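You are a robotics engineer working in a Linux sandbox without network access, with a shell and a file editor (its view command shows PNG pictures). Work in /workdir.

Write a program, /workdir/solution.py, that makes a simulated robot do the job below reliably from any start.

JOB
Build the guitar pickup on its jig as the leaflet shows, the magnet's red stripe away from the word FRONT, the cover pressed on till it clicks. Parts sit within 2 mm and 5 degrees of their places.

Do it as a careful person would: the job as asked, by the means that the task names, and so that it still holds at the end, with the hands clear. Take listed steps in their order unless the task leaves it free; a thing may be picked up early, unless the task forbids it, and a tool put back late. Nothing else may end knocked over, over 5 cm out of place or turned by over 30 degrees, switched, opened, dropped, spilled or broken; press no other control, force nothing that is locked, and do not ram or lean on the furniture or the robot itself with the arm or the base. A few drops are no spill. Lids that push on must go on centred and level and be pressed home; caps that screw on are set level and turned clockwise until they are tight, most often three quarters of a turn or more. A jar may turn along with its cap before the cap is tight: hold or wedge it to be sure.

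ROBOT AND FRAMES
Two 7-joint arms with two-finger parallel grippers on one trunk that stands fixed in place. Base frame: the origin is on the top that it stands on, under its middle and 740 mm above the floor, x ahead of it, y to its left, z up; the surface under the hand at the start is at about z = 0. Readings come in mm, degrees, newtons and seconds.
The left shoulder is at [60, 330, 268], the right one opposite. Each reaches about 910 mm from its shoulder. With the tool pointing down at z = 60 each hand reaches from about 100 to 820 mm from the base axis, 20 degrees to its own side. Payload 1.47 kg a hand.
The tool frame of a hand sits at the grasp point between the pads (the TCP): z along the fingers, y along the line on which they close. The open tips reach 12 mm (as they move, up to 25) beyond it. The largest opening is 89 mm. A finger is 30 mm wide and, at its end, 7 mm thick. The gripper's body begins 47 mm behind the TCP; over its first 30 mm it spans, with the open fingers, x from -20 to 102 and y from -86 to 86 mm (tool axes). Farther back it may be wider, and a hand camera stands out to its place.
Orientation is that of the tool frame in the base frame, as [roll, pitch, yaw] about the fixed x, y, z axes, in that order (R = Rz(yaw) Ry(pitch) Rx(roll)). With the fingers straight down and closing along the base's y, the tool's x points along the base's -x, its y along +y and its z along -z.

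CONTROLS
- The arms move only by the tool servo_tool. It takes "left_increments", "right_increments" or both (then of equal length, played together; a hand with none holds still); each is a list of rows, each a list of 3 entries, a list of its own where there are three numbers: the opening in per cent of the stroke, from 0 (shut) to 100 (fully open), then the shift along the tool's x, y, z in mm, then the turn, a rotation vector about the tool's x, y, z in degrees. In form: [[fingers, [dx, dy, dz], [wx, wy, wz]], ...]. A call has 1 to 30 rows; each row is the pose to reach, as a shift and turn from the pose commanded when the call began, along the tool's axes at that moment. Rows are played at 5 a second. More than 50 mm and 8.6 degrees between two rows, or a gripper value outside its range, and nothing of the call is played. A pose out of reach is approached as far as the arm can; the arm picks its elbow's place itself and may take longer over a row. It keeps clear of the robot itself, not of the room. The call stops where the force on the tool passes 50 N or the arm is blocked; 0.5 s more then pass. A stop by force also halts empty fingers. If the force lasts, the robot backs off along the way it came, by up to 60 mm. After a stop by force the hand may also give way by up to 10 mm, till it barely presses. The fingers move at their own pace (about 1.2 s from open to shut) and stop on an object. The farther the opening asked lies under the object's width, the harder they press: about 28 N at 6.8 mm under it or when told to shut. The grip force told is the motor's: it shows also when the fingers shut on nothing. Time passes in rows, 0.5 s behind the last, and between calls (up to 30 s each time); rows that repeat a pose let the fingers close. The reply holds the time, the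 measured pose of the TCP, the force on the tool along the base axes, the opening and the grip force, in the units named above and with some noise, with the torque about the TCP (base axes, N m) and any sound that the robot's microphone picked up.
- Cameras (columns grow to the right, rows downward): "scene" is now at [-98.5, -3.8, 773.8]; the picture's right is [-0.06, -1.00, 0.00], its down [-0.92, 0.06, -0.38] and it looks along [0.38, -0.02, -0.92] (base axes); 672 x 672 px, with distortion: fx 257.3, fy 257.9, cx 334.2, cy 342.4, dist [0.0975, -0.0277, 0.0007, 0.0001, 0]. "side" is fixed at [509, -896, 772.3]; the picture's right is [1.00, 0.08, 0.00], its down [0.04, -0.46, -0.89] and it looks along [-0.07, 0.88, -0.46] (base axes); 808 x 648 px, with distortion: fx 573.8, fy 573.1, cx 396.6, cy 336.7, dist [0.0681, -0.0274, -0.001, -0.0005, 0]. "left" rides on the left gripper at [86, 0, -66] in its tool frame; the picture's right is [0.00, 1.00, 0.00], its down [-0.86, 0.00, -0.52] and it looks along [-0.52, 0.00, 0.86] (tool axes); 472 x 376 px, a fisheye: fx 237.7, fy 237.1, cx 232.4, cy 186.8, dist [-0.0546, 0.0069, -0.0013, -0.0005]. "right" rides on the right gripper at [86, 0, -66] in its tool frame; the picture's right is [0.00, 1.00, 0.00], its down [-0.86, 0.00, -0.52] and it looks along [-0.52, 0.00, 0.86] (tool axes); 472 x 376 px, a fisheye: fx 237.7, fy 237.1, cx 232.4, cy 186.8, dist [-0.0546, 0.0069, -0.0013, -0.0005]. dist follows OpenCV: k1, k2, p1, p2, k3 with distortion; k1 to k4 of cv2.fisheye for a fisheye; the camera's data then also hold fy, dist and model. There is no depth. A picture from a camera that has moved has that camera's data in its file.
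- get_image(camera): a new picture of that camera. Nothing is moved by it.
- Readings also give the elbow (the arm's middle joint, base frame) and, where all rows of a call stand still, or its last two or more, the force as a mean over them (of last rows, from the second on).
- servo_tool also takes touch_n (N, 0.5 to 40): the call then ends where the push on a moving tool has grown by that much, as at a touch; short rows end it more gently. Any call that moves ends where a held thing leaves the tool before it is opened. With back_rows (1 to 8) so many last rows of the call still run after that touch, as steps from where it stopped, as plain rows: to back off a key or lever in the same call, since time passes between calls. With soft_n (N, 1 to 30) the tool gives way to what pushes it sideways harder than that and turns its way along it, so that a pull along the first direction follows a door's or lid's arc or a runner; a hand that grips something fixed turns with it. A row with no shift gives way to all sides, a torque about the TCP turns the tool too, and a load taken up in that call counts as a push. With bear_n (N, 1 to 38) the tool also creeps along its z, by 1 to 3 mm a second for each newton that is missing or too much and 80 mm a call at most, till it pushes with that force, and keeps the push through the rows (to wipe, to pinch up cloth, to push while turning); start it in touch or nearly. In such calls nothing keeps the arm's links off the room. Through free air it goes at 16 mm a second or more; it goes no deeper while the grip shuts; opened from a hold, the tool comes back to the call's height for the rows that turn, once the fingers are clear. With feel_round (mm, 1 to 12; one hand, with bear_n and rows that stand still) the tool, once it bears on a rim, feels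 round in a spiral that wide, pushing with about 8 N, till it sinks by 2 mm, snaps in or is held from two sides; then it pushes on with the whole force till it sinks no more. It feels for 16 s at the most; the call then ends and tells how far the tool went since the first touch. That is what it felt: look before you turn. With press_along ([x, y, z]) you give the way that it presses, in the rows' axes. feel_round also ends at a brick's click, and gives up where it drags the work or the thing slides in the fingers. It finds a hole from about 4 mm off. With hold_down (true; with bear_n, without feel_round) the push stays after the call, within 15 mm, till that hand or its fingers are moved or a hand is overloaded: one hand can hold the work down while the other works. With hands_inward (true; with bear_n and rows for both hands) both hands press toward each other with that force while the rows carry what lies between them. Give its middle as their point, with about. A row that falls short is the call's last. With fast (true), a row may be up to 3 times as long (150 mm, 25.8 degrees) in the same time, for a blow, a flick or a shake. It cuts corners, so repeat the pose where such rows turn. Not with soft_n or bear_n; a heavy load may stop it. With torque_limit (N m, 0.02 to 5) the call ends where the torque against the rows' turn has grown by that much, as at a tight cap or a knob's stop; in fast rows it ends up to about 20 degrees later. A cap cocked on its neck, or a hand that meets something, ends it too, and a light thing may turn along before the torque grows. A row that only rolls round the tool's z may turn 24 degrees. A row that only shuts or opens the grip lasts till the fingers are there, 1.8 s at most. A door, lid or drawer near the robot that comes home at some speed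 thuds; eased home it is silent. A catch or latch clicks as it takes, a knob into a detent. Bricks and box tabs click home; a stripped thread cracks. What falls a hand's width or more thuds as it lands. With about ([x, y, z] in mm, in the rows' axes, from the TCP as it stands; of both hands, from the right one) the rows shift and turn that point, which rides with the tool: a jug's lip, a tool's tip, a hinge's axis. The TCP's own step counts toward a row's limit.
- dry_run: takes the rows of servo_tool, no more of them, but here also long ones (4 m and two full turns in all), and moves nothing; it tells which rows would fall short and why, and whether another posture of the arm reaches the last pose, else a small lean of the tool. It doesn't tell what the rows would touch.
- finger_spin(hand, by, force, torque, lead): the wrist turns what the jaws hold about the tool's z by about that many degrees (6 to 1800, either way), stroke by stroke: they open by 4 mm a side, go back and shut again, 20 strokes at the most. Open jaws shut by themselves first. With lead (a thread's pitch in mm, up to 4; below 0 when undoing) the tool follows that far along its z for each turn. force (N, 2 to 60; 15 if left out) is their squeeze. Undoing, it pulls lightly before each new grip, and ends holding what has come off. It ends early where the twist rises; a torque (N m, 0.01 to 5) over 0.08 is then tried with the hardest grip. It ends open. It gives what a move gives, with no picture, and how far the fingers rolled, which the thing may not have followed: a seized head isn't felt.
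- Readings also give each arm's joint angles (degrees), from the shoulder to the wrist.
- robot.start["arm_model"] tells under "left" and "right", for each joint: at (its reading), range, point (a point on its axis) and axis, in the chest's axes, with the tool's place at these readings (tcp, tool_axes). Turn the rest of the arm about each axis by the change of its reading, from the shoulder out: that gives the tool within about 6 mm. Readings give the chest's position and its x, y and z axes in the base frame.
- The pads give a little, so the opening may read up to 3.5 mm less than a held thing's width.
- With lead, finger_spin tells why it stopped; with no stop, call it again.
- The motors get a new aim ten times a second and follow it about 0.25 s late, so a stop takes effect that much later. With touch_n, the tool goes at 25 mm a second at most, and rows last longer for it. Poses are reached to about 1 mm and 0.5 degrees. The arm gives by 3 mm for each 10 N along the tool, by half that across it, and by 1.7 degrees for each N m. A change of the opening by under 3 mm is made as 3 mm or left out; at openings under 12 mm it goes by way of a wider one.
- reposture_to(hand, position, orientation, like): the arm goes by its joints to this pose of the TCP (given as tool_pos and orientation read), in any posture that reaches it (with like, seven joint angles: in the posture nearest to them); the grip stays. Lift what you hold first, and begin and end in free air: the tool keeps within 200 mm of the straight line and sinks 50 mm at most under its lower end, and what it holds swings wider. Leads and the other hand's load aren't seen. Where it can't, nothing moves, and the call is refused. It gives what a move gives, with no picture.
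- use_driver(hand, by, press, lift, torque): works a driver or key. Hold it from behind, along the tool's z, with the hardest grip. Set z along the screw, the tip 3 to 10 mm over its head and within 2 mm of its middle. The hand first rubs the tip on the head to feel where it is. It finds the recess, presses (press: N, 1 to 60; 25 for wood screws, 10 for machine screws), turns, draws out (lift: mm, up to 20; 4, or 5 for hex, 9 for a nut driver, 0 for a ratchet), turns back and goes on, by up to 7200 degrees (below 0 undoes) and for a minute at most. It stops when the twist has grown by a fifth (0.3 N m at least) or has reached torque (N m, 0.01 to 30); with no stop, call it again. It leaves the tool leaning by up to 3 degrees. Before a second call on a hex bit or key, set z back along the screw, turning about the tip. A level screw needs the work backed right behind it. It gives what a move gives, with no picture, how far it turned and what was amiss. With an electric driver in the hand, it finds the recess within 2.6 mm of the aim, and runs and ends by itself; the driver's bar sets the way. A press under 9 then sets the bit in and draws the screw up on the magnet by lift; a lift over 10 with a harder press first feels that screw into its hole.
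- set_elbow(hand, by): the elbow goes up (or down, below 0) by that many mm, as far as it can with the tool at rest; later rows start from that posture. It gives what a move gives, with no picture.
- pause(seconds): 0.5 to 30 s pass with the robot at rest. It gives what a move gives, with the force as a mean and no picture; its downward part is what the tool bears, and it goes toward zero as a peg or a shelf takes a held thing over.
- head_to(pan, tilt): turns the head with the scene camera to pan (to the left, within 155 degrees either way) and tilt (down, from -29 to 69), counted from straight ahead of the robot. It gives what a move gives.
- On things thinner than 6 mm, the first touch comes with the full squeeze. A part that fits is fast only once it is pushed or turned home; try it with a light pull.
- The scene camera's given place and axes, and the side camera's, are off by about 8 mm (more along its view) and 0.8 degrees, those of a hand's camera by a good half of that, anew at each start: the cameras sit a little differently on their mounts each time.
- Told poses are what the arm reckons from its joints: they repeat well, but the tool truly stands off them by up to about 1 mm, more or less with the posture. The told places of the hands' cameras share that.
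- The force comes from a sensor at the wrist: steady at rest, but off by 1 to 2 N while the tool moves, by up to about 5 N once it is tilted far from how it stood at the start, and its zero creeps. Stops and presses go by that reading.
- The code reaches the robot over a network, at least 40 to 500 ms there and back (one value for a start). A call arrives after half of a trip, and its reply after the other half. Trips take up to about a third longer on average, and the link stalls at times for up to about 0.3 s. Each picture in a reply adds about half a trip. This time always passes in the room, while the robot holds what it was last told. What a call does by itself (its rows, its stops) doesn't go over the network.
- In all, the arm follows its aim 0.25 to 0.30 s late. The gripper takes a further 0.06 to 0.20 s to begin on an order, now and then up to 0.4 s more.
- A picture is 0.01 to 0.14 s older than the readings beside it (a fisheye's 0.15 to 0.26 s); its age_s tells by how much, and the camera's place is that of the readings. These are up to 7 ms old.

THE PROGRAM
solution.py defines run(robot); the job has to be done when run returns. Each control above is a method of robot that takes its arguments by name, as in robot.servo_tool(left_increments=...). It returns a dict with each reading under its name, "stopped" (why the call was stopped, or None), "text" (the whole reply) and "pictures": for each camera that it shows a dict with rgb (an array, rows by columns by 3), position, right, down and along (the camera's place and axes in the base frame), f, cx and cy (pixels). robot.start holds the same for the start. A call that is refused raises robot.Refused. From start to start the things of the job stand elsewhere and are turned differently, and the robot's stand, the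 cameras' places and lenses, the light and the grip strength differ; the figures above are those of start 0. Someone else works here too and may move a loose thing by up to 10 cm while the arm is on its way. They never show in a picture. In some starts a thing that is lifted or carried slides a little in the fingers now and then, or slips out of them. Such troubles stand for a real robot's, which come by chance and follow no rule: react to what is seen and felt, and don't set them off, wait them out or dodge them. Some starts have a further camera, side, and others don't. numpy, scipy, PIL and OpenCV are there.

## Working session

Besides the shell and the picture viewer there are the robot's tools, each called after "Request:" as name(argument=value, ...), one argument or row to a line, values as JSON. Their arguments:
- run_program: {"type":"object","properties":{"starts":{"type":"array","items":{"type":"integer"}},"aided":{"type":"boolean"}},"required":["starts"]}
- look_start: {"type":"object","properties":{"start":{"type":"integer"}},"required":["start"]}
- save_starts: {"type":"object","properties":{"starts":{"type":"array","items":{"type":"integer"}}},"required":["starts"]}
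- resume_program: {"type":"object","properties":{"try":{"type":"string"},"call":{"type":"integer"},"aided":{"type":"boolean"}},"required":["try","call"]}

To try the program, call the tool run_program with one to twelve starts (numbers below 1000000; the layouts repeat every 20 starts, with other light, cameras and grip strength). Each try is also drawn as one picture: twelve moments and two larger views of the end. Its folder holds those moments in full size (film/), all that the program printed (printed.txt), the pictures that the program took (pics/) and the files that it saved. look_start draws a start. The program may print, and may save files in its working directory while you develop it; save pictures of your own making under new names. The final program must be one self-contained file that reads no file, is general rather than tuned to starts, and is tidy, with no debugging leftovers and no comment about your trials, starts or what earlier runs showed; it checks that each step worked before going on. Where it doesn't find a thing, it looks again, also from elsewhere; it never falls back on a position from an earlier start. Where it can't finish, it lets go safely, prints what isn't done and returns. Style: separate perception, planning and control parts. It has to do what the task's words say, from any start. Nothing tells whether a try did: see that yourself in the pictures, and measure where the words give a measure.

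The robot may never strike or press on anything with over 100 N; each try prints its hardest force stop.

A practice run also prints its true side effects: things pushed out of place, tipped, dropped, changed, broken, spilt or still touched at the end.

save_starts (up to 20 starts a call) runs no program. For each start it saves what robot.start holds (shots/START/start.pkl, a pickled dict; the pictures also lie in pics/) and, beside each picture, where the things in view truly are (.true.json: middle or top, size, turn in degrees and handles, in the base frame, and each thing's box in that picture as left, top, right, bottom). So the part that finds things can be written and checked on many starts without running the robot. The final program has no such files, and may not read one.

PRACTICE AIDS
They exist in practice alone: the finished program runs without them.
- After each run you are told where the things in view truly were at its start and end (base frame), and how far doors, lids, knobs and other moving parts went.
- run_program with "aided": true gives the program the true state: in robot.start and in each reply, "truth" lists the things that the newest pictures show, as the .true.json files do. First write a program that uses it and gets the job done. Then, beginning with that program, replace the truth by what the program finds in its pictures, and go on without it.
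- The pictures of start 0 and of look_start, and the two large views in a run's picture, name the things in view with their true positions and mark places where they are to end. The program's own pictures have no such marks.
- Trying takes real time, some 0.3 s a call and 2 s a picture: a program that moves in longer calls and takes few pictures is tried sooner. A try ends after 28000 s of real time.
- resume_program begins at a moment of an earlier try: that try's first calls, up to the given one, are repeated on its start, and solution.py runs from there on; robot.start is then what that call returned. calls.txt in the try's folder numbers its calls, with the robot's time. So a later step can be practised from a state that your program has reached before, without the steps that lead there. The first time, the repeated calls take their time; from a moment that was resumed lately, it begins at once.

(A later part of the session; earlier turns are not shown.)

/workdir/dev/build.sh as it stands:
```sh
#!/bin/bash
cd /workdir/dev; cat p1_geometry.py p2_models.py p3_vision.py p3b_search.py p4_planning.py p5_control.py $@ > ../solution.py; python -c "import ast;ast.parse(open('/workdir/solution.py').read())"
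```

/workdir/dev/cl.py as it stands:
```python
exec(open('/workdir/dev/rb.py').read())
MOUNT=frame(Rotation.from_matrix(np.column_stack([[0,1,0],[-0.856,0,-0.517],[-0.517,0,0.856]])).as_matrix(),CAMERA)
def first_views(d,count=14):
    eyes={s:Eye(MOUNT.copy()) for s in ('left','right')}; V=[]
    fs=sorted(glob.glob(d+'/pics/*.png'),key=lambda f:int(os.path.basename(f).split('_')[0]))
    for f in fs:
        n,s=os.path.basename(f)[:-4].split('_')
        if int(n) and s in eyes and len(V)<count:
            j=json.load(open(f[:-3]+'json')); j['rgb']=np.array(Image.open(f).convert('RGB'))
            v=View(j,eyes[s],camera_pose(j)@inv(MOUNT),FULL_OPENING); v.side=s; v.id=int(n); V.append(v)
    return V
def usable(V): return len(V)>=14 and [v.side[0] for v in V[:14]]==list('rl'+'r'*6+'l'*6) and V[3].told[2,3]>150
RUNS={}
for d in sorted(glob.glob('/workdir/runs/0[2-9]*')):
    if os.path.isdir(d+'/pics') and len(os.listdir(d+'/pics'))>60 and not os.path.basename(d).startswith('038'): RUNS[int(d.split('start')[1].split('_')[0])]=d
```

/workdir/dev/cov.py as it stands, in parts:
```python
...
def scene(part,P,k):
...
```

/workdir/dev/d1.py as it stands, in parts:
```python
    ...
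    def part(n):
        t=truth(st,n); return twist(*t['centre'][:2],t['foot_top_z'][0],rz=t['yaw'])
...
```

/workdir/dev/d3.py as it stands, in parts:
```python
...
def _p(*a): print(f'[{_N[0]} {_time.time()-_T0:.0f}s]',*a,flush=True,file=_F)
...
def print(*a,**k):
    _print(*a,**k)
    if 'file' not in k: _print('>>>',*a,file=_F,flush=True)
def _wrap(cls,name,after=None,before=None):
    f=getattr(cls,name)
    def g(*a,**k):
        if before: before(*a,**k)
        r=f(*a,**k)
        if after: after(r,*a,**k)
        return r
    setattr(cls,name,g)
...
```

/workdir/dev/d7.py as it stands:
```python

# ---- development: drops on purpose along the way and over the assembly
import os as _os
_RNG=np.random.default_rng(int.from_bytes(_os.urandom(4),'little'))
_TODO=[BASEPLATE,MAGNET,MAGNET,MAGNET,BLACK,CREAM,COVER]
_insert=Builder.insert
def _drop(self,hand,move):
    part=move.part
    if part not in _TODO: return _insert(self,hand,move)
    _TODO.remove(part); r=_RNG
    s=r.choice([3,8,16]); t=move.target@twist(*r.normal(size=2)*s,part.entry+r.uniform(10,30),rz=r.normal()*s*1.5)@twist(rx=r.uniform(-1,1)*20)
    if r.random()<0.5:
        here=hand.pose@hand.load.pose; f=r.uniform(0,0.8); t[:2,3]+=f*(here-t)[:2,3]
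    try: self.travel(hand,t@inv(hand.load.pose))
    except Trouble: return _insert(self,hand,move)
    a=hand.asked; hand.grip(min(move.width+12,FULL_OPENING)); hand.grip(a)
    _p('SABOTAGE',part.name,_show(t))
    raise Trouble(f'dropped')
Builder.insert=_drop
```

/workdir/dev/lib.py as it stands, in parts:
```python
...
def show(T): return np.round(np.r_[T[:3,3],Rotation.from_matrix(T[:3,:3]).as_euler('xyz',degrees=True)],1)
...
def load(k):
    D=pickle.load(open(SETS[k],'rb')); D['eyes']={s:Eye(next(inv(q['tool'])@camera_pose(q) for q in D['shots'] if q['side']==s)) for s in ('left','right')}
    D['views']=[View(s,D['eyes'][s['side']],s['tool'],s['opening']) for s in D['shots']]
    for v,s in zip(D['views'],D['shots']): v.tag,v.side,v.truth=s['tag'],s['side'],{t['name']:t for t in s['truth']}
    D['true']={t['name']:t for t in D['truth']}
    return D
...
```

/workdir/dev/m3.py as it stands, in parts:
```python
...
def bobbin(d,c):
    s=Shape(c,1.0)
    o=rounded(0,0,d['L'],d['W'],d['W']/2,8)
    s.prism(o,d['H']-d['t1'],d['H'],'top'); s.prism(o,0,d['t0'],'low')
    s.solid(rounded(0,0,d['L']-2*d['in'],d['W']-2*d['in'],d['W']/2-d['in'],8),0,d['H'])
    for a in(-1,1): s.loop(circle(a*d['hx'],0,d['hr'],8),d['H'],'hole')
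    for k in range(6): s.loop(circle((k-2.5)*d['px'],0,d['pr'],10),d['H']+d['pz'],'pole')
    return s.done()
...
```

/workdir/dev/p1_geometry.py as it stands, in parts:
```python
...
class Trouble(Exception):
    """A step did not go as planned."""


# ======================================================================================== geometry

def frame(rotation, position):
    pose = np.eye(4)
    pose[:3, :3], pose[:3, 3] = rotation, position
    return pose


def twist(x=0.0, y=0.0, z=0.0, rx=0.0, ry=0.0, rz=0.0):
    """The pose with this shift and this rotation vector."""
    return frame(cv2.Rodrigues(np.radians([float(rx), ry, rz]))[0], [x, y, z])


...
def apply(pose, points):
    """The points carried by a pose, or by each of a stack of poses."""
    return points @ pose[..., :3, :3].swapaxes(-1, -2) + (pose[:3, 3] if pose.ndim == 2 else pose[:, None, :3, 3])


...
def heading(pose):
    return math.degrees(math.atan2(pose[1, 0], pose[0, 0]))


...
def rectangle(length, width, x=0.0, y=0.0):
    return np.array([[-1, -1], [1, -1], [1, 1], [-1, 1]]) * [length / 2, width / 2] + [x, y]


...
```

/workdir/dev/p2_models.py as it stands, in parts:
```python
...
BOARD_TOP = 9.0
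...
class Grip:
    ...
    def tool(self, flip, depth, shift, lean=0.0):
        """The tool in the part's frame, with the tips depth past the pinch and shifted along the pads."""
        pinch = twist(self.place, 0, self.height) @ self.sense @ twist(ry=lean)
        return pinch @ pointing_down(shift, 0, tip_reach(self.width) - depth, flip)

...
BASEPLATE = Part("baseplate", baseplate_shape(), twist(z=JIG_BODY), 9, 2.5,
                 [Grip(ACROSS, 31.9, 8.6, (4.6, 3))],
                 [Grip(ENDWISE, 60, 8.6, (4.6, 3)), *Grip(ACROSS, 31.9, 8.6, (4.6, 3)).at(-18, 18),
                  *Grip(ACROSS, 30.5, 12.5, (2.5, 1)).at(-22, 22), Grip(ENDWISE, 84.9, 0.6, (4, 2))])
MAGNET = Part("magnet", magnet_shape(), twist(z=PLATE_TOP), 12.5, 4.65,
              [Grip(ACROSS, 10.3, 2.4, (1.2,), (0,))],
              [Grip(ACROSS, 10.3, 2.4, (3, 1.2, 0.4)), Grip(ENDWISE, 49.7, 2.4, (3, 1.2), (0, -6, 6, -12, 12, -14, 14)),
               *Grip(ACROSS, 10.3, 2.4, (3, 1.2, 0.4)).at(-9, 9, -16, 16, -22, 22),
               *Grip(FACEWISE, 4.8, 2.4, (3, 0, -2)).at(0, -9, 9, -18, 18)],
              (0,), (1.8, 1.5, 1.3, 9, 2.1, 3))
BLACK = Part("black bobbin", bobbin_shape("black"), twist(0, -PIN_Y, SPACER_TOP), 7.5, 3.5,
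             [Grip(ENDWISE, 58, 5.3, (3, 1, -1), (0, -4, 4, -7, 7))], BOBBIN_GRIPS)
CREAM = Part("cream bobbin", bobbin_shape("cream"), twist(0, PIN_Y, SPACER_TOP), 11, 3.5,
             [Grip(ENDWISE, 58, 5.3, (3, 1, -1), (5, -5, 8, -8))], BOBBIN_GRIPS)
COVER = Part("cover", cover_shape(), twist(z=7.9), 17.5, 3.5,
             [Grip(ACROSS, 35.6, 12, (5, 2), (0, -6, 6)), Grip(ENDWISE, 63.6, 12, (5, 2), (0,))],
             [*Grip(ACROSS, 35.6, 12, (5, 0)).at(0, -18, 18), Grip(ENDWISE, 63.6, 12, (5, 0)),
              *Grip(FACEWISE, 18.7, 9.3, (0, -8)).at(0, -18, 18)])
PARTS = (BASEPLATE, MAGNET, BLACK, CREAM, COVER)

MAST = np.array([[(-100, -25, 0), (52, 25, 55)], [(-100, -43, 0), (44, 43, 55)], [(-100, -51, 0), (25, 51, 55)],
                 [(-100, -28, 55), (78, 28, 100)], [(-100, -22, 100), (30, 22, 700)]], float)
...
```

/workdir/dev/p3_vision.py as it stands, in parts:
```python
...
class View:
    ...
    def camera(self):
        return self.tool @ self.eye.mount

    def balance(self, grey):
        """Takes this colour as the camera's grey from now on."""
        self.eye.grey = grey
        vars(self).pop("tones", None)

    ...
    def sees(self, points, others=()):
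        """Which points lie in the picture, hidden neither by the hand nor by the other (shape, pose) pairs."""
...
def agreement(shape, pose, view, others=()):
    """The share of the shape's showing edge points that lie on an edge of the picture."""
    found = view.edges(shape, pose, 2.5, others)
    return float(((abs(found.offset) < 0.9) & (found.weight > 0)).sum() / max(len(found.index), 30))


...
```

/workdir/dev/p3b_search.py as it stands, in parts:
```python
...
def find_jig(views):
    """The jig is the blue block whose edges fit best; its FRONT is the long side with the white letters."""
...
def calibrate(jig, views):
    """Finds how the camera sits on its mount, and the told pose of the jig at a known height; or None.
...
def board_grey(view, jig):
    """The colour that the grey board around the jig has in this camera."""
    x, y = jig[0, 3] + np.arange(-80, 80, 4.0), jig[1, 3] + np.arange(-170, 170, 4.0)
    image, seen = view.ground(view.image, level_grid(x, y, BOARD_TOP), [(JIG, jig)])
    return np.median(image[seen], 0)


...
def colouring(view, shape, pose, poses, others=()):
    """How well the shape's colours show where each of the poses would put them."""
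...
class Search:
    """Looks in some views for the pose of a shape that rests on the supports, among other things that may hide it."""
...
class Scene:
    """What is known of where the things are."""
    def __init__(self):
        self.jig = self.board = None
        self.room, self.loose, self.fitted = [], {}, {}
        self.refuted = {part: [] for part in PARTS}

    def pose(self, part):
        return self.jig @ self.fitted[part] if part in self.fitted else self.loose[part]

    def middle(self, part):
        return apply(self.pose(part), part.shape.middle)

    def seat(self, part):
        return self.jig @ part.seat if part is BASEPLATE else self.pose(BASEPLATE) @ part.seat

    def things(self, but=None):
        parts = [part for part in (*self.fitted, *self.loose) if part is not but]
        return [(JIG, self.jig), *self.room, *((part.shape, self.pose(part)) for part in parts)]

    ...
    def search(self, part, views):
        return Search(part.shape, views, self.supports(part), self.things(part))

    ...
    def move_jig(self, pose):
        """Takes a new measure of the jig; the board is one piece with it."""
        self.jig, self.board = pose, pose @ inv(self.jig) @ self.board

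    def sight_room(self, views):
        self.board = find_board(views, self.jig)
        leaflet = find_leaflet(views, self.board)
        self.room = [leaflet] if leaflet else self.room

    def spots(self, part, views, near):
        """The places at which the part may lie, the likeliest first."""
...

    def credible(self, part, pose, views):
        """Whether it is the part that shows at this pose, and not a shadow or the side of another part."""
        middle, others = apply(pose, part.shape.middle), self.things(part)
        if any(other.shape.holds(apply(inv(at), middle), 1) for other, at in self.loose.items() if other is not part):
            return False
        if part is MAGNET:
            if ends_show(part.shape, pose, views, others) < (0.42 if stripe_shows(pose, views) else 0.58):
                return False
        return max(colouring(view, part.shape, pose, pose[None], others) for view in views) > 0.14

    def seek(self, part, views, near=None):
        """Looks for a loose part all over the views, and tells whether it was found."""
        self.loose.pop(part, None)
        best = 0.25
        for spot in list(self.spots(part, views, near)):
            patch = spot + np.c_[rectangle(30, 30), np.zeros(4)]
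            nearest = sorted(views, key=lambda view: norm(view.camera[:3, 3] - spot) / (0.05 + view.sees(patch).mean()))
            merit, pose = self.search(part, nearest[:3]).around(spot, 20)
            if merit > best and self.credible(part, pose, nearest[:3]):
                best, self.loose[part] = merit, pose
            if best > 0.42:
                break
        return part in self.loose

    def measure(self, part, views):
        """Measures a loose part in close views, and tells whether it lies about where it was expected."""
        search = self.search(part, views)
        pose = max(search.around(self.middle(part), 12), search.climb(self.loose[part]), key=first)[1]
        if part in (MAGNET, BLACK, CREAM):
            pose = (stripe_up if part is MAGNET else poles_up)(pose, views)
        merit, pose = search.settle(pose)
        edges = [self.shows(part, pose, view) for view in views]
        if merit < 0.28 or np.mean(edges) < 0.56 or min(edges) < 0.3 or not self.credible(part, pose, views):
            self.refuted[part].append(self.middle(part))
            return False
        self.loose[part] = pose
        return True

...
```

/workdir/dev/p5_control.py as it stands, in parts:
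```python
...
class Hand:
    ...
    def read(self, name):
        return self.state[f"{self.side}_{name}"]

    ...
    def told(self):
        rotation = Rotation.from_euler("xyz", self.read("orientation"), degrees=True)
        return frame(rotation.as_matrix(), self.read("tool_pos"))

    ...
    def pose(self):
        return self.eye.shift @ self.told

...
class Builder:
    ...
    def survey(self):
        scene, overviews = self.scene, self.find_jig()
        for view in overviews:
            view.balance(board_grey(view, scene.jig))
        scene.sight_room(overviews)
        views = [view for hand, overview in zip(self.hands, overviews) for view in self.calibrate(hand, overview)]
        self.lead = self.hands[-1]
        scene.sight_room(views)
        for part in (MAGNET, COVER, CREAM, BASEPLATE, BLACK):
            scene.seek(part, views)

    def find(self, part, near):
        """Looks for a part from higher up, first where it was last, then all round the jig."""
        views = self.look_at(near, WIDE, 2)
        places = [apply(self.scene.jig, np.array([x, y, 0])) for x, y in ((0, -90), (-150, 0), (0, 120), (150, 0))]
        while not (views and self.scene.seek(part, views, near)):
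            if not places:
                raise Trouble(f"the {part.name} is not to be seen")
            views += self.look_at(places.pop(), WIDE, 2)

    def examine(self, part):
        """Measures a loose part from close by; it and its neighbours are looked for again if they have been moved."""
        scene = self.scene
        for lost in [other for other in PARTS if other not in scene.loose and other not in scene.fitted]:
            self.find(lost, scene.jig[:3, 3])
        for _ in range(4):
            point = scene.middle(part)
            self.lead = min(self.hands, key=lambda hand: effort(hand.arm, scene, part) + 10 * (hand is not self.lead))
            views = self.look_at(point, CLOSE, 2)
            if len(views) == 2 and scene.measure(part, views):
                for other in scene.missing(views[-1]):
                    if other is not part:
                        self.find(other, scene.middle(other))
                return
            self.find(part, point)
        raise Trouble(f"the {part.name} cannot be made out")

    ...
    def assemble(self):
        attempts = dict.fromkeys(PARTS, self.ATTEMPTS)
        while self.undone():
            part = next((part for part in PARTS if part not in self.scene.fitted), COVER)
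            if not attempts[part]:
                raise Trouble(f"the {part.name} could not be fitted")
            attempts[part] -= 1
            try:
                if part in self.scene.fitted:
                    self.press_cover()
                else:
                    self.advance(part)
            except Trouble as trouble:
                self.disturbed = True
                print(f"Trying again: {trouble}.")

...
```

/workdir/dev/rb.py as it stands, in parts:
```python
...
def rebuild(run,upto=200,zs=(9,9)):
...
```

```bash
cd /workdir/dev; export OMP_NUM_THREADS=1 OPENBLAS_NUM_THREADS=1
python - <<'E'
def sub(f,a,b):
    s=open(f).read(); assert s.count(a)==1,(f,a,s.count(a)); open(f,'w').write(s.replace(a,b))
sub('p2_models.py','''PARTS = (BASEPLATE, MAGNET, BLACK, CREAM, COVER)
''','''PARTS = (BASEPLATE, MAGNET, BLACK, CREAM, COVER)
TWINS = {BLACK: CREAM, CREAM: BLACK}
''')
sub('p3b_search.py','''        self.refuted = {part: [] for part in PARTS}
''','''        self.refuted = {part: [] for part in PARTS}
        self.order = [MAGNET, COVER, CREAM, BASEPLATE, BLACK]

    def lost(self):
        """The parts whose places are not known, in the order in which to look for them."""
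        return [part for part in self.order if part not in self.loose and part not in self.fitted]

    def doubt(self, part):
        """Forgets the loose parts, as this one may have been taken for another; it is now the first to look for."""
        self.loose, self.refuted = {}, {other: [] for other in PARTS}
        self.order.sort(key=lambda other: other is not part)
''')
sub('p3b_search.py','''        return max(colouring(view, part.shape, pose, pose[None], others) for view in views) > 0.14
''','''        own, twin = (np.array([colouring(view, kind.shape, pose, pose[None], others) for view in views])
                     for kind in (part, TWINS.get(part, part)))
        return own.max() > 0.14 and (twin - own).mean() < 0.07
''')
sub('p3b_search.py','''            merit, pose = self.search(part, nearest[:3]).around(spot, 20)
''','''            merit, pose = self.search(part, nearest[:3]).around(spot, 20)
            merit -= 0.06 * sum(norm(apply(pose, part.shape.middle) - place) < 25 for place in self.refuted[part])
''')
sub('p3b_search.py','''        if part in (MAGNET, BLACK, CREAM):
''','''        if part is MAGNET or part in TWINS:
''')
sub('p1_geometry.py','''    """A step did not go as planned."""
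''','''    """A step did not go as planned."""


class Unseen(Trouble):
    """A part could not be found or measured."""

    def __init__(self, part):
        super().__init__(f"the {part.name} cannot be made out")
        self.part = part
''')
sub('p5_control.py','''        for part in (MAGNET, COVER, CREAM, BASEPLATE, BLACK):
''','''        for part in scene.lost():
''')
sub('p5_control.py','''raise Trouble(f"the {part.name} is not to be seen")''','raise Unseen(part)')
sub('p5_control.py','''raise Trouble(f"the {part.name} cannot be made out")''','raise Unseen(part)')
sub('p5_control.py','''for lost in [other for other in PARTS if other not in scene.loose and other not in scene.fitted]:''','for lost in scene.lost():')
sub('p5_control.py','''            if not attempts[part]:
''','''            if attempts[part] <= 0:
''')
sub('p5_control.py','''                self.disturbed = True
                print(f"Trying again''','''                if isinstance(trouble, Unseen):
                    self.scene.doubt(trouble.part)
                    attempts[part] -= 3
                self.disturbed = True
                print(f"Trying again''')
E
cat > u12.py <<'E'
exec(open('/workdir/dev/rb.py').read())
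_a=Search.around
def around(s,spot,r):
    o=_a(s,spot,r); p=[q for q in PARTS if q.shape is s.shape][0]
    print('  ',p.name,np.round(spot),round(o[0],2),show(o[1]),[round(float(np.mean([colouring(v,k.shape,o[1],o[1][None],s.others) for v in s.views])),2) for k in (p,TWINS.get(p,p))],[round(agreement(s.shape,o[1],v,s.others),2) for v in s.views]); return o
Search.around=around
V,S=rebuild('041_start117',80,(8.5,8.5))
print({p.name:show(v)[:3] for p,v in S.loose.items()})
wide=[v for v in V.values() if v.tool[2,3]>150][:6]
S.loose.pop(BLACK); S.refuted[CREAM]=[S.middle(CREAM)]*3
S.seek(CREAM,wide)
E
python u12.py
```

```text
   magnet [343. 180.  15.] 0.96 [339.1 178.6  17.8  15.    0.5  89.5] [0.41, 0.41] [0.91, 0.97, 0.92]
   cover [289. -84.  15.] 0.81 [ 290.9 -100.     9.6   -0.3   -1.    89.6] [0.38, 0.38] [0.61, 0.79, 0.9]
   cream bobbin [ 412. -153.    6.] 0.51 [ 411.3 -150.3    6.5   52.1   -2.9   56.6] [0.61, 0.61] [0.67, 0.75, 0.46]
   baseplate [286. 138.  15.] 0.56 [269.2 138.7   9.8  -0.6  -1.  179.1] [0.5, 0.5] [0.76, 0.84, 0.8]
   black bobbin [292. -99.  15.] 0.28 [ 284.4 -104.4   21.5  123.6   -2.3  -90.4] [0.25, 0.0] [0.91, 0.5, 0.34]
   black bobbin [ 415. -147.    6.] 0.35 [ 410.  -149.3    8.5  -48.7    9.1 -113.7] [0.53, 0.53] [0.66, 0.43, 0.31]
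   black bobbin [40. -9.  6.] 0.14 [  43.7   -7.1   13.   142.8    1.3 -108.7] [0.18, 0.01] [0.22, 0.44, 0.4]
   black bobbin [ 292. -135.   15.] 0.3 [ 284.6 -103.7   21.1 -121.8    1.6   89.6] [0.29, 0.01] [0.81, 0.57, 0.09]
   black bobbin [187. 231.  15.] 0.22 [170.7 215.8  11.9 124.9   0.3  90.1] [0.22, 0.22] [0.28, 0.02, 0.22]
{'magnet': array([339.1, 178.6,  17.8]), 'cover': array([ 290.9, -100. ,    9.6]), 'cream bobbin': array([ 411.3, -150.3,    6.5]), 'baseplate': array([269.2, 138.7,   9.8]), 'black bobbin': array([ 284.6, -103.7,   21.1])}
   cream bobbin [190.  69.  15.] 0.6 [ 198.7   71.8   20.6 -170.    -1.5   10. ] [0.45, 0.0] [0.76, 0.72, 0.89]
```

```bash
cd /workdir/dev; export OMP_NUM_THREADS=1 OPENBLAS_NUM_THREADS=1
python - <<'E'
def sub(f,a,b):
    s=open(f).read(); assert s.count(a)==1,(f,a,s.count(a)); open(f,'w').write(s.replace(a,b))
sub('p3b_search.py','''        own, twin = (np.array([colouring(view, kind.shape, pose, pose[None], others) for view in views])
                     for kind in (part, TWINS.get(part, part)))
        return own.max() > 0.14 and (twin - own).mean() < 0.07
''','''        tints = [colouring(view, part.shape, pose, pose[None], others) for view in views]
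        return np.max(tints) > 0.14 and self.twin_tints(part, pose, views) < np.mean(tints) + 0.07
''')
sub('p3b_search.py','''    def credible(self''','''    def twin_tints(self, part, pose, views):
        """How well the colours at a bobbin's pose would suit the other bobbin."""
        if part not in TWINS:
            return 0.0
        return np.mean([colouring(view, TWINS[part].shape, pose, pose[None], self.things(part)) for view in views])

    def credible(self''')
s=open('p3b_search.py').read()
a,b=s.index('        best = 0.25\n'),s.index('            if best > 0.42')
s=s[:a]+'''        best = -math.inf
        for spot in list(self.spots(part, views, near)):
            patch = spot + np.c_[rectangle(30, 30), np.zeros(4)]
            nearest = sorted(views, key=lambda view: norm(view.camera[:3, 3] - spot) / (0.05 + view.sees(patch).mean()))
            merit, pose = self.search(part, nearest[:3]).around(spot, 20)
            merit -= 0.06 * sum(norm(apply(pose, part.shape.middle) - place) < 25 for place in self.refuted[part])
            rank = merit - 0.3 * self.twin_tints(part, pose, nearest[:3])
            if merit > 0.25 and rank > best and self.credible(part, pose, nearest[:3]):
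                best, self.loose[part] = rank, pose
'''+s[b:]
open('p3b_search.py','w').write(s)
E
ls ../shots/3 ../shots/3/pics; python - <<'E'
import json,glob
f=glob.glob('/workdir/shots/3/**/*scene.true.json',recursive=True)[0]; print(str(json.load(open(f)))[:500])
E
cat > u13.py <<'E'
exec(open('/workdir/dev/cl.py').read())
def truth(k):
    T={}
    for f in glob.glob(f'/workdir/shots/{k%20}/**/*.true.json',recursive=True):
        j=json.load(open(f))
        for t in (j if isinstance(j,list) else next(v for v in j.values() if isinstance(v,list))): T[t['name']]=np.array(t.get('centre',t.get('middle',[0,0,0])),float)
    return T
def survey(d,z=8.5):
    L=first_views(d); over=L[:2]; S=Scene(); S.jig=find_jig(over)
    for v in over: v.balance(board_grey(v,S.jig))
    S.sight_room(over); wide=[]
    for k,o in enumerate(over):
        vs=[o]+L[2+6*k:8+6*k]; told=calibrate(twist(z=z-9)@S.jig,vs)
        if k==0: S.move_jig(twist(*told[:2,3],BOARD_TOP,rz=heading(told)))
        o.eye.shift=twist(*(S.jig-told)[:3,3]); wide+=[v for v in vs if v.tool[2,3]>150]
    S.sight_room(wide); return S,wide
if len(sys.argv)>1:
  n=0
  for k,d in sorted(RUNS.items())[int(sys.argv[1])::2]:
    if len(sys.argv)>2 and k<int(sys.argv[2]): continue
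    S,wide=survey(d); T=truth(k); t0=time.time(); msg=''; n+=1
    for p in S.lost():
        t=T.get(NAMES[p.name.split()[0]])
        if not S.seek(p,wide): msg+=f' NOTFOUND {p.name}'
        elif t is not None and norm((S.middle(p)-t)[:2])>7: msg+=f' {p.name} off {np.round(S.middle(p))} true {t}'
    if msg: print(k,msg,f'{time.time()-t0:.0f}s',flush=True)
  print('done',n)
E
(python u13.py 0 > u8a.txt 2>&1 &) ; timeout 570 python u13.py 1 > u8b.txt 2>&1; cat u8a.txt u8b.txt
```

```text
../shots/3:
pics
start.pkl

../shots/3/pics:
000_left.json
000_left.png
000_left.true.json
000_right.json
000_right.png
000_right.true.json
000_scene.json
000_scene.png
000_scene.true.json
000_side.json
000_side.png
000_side.true.json
{'time_s': 0.0, 'things': [{'name': 'pickup baseplate', 'centre': [189.0, 96.0, 16.0], 'size': [85.0, 32.0, 22.0], 'yaw': -2.0, 'tilt': 7, 'foot_top_z': [0.0, 32.0], 'box': [290, 381, 302, 409]}, {'name': 'bar magnet', 'centre': [340.0, 230.0, 20.0], 'size': [50.0, 11.0, 5.0], 'yaw': 90.0, 'tilt': 0, 'foot_top_z': [17.0, 22.0], 'box': [248, 348, 265, 352]}, {'name': 'black coil bobbin', 'centre': [378.0, 230.0, 15.0], 'size': [58.0, 15.0, 11.0], 'yaw': 110.0, 'tilt': 0, 'foot_top_z': [9.0, 20.0]
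```

```bash
cd /workdir/dev; export OMP_NUM_THREADS=1 OPENBLAS_NUM_THREADS=1; pgrep -af u13; timeout 560 python u13.py 1 62 > u8b.txt 2>&1; cat u8a.txt u8b.txt
```

```text
117  black bobbin off [ 413. -150.   14.] true [ 421. -154.   11.] 41s
done 19
```

```bash
cd /workdir/dev; cat u8a.txt; cat >> d3.py <<'E'
_LIMIT=[2200]
def _clock(b,p):
    if max(h.state['t'] for h in b.hands)>_LIMIT[0]: raise RuntimeError('dev time limit')
_wrap(Builder,'advance',None,_clock)
_wrap(Scene,'doubt',None,lambda s,p:_p('DOUBT',p.name))
E
echo '_LIMIT[0]=5000' >> d7.py; ./build.sh d3.py; cat sm.py; cat sx.py
```

```text
import sys,glob,re
import numpy as np
def arrs(l): return [np.array(a.replace(',',' ').split(),float) for a in re.findall(r'\[([-\d\s.,e+]+)\]',l[l.index(']')+1:])]
for f in sorted(glob.glob(f'/workdir/runs/{sys.argv[1]}*/log.txt')):
    L=open(f).read().split('\n'); out=[]; part=''; last=None; moves=[]; offs=[]
    for l in L:
        if not l: continue
        show=l.startswith('>>>') and 'is built' not in l or not l.startswith(('[','>>>'))
        if 'MOVE' in l: part=l.split()[4]; moves.append(l.split()[3][0]+':'+part[:3]+('*' if 'LAY' in l else ''))
        if ' load ' in l: last=arrs(l)[0]
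        if ' follow ' in l:
            a=arrs(l)[0]; show=show or 'False' in l or (abs(a-last)>0.01).any()
            if show: l=l+f' was {last}'
            last=a
        if ' lower True' in l and arrs(l)[0][2]<(-6.6 if part=='magnet' else -5.5): show=True
        if ' play ' in l and 'heard snap' not in l: show=True
        if re.search(r'(seek|measure|confirm|offset) [a-z ]+ False|missing|find ',l): show=True
        if ' offset ' in l and 'magnet' in l: offs.append(str(arrs(l)[1][[0,2,4]]))
        if show: out.append('    '+re.sub(r'\s+',' ',l)[:int(sys.argv[2]) if len(sys.argv)>2 else 200])
    print(f.split('/')[3],'OK' if any('is built' in l for l in L) else 'FAIL',' '.join(moves),'mag',*offs,'dry',sum('dry run' in l for l in L),'bear',sum(' bear ' in l for l in L),L[-2][:32])
    if out: print('\n'.join(out[:int(sys.argv[3]) if len(sys.argv)>3 else 14]))
import sys,glob,re
for f in sorted(glob.glob(f'/workdir/runs/{sys.argv[1]}*/log.txt')):
    print('==',f.split('/')[3]); last=None; n=0
    pat=sys.argv[2] if len(sys.argv)>2 else 'MOVE|>>>|SABOT|measure|dry run'
    w=int(sys.argv[3]) if len(sys.argv)>3 else 170
    for l in open(f):
        if not re.search(pat,l): continue
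        l=re.sub(r'\s+',' ',l.strip()); l=re.sub(r'(\d)\.0?(?=[ \],])',r'\1',l); l=l.replace('[ ','[').replace(' ]',']').replace(' bobbin','').replace('Trying again: ','')
        if 'dry run' in l: n+=1; continue
        if n: print(f'   ({n} dry fails)'); n=0
        k=re.sub(r'^\[\d+ \d+s\]','',l)[:25]
        l=re.sub(r'^\[(\d+) \d+s\]',r'\1',l)
        print(l[:w])
```

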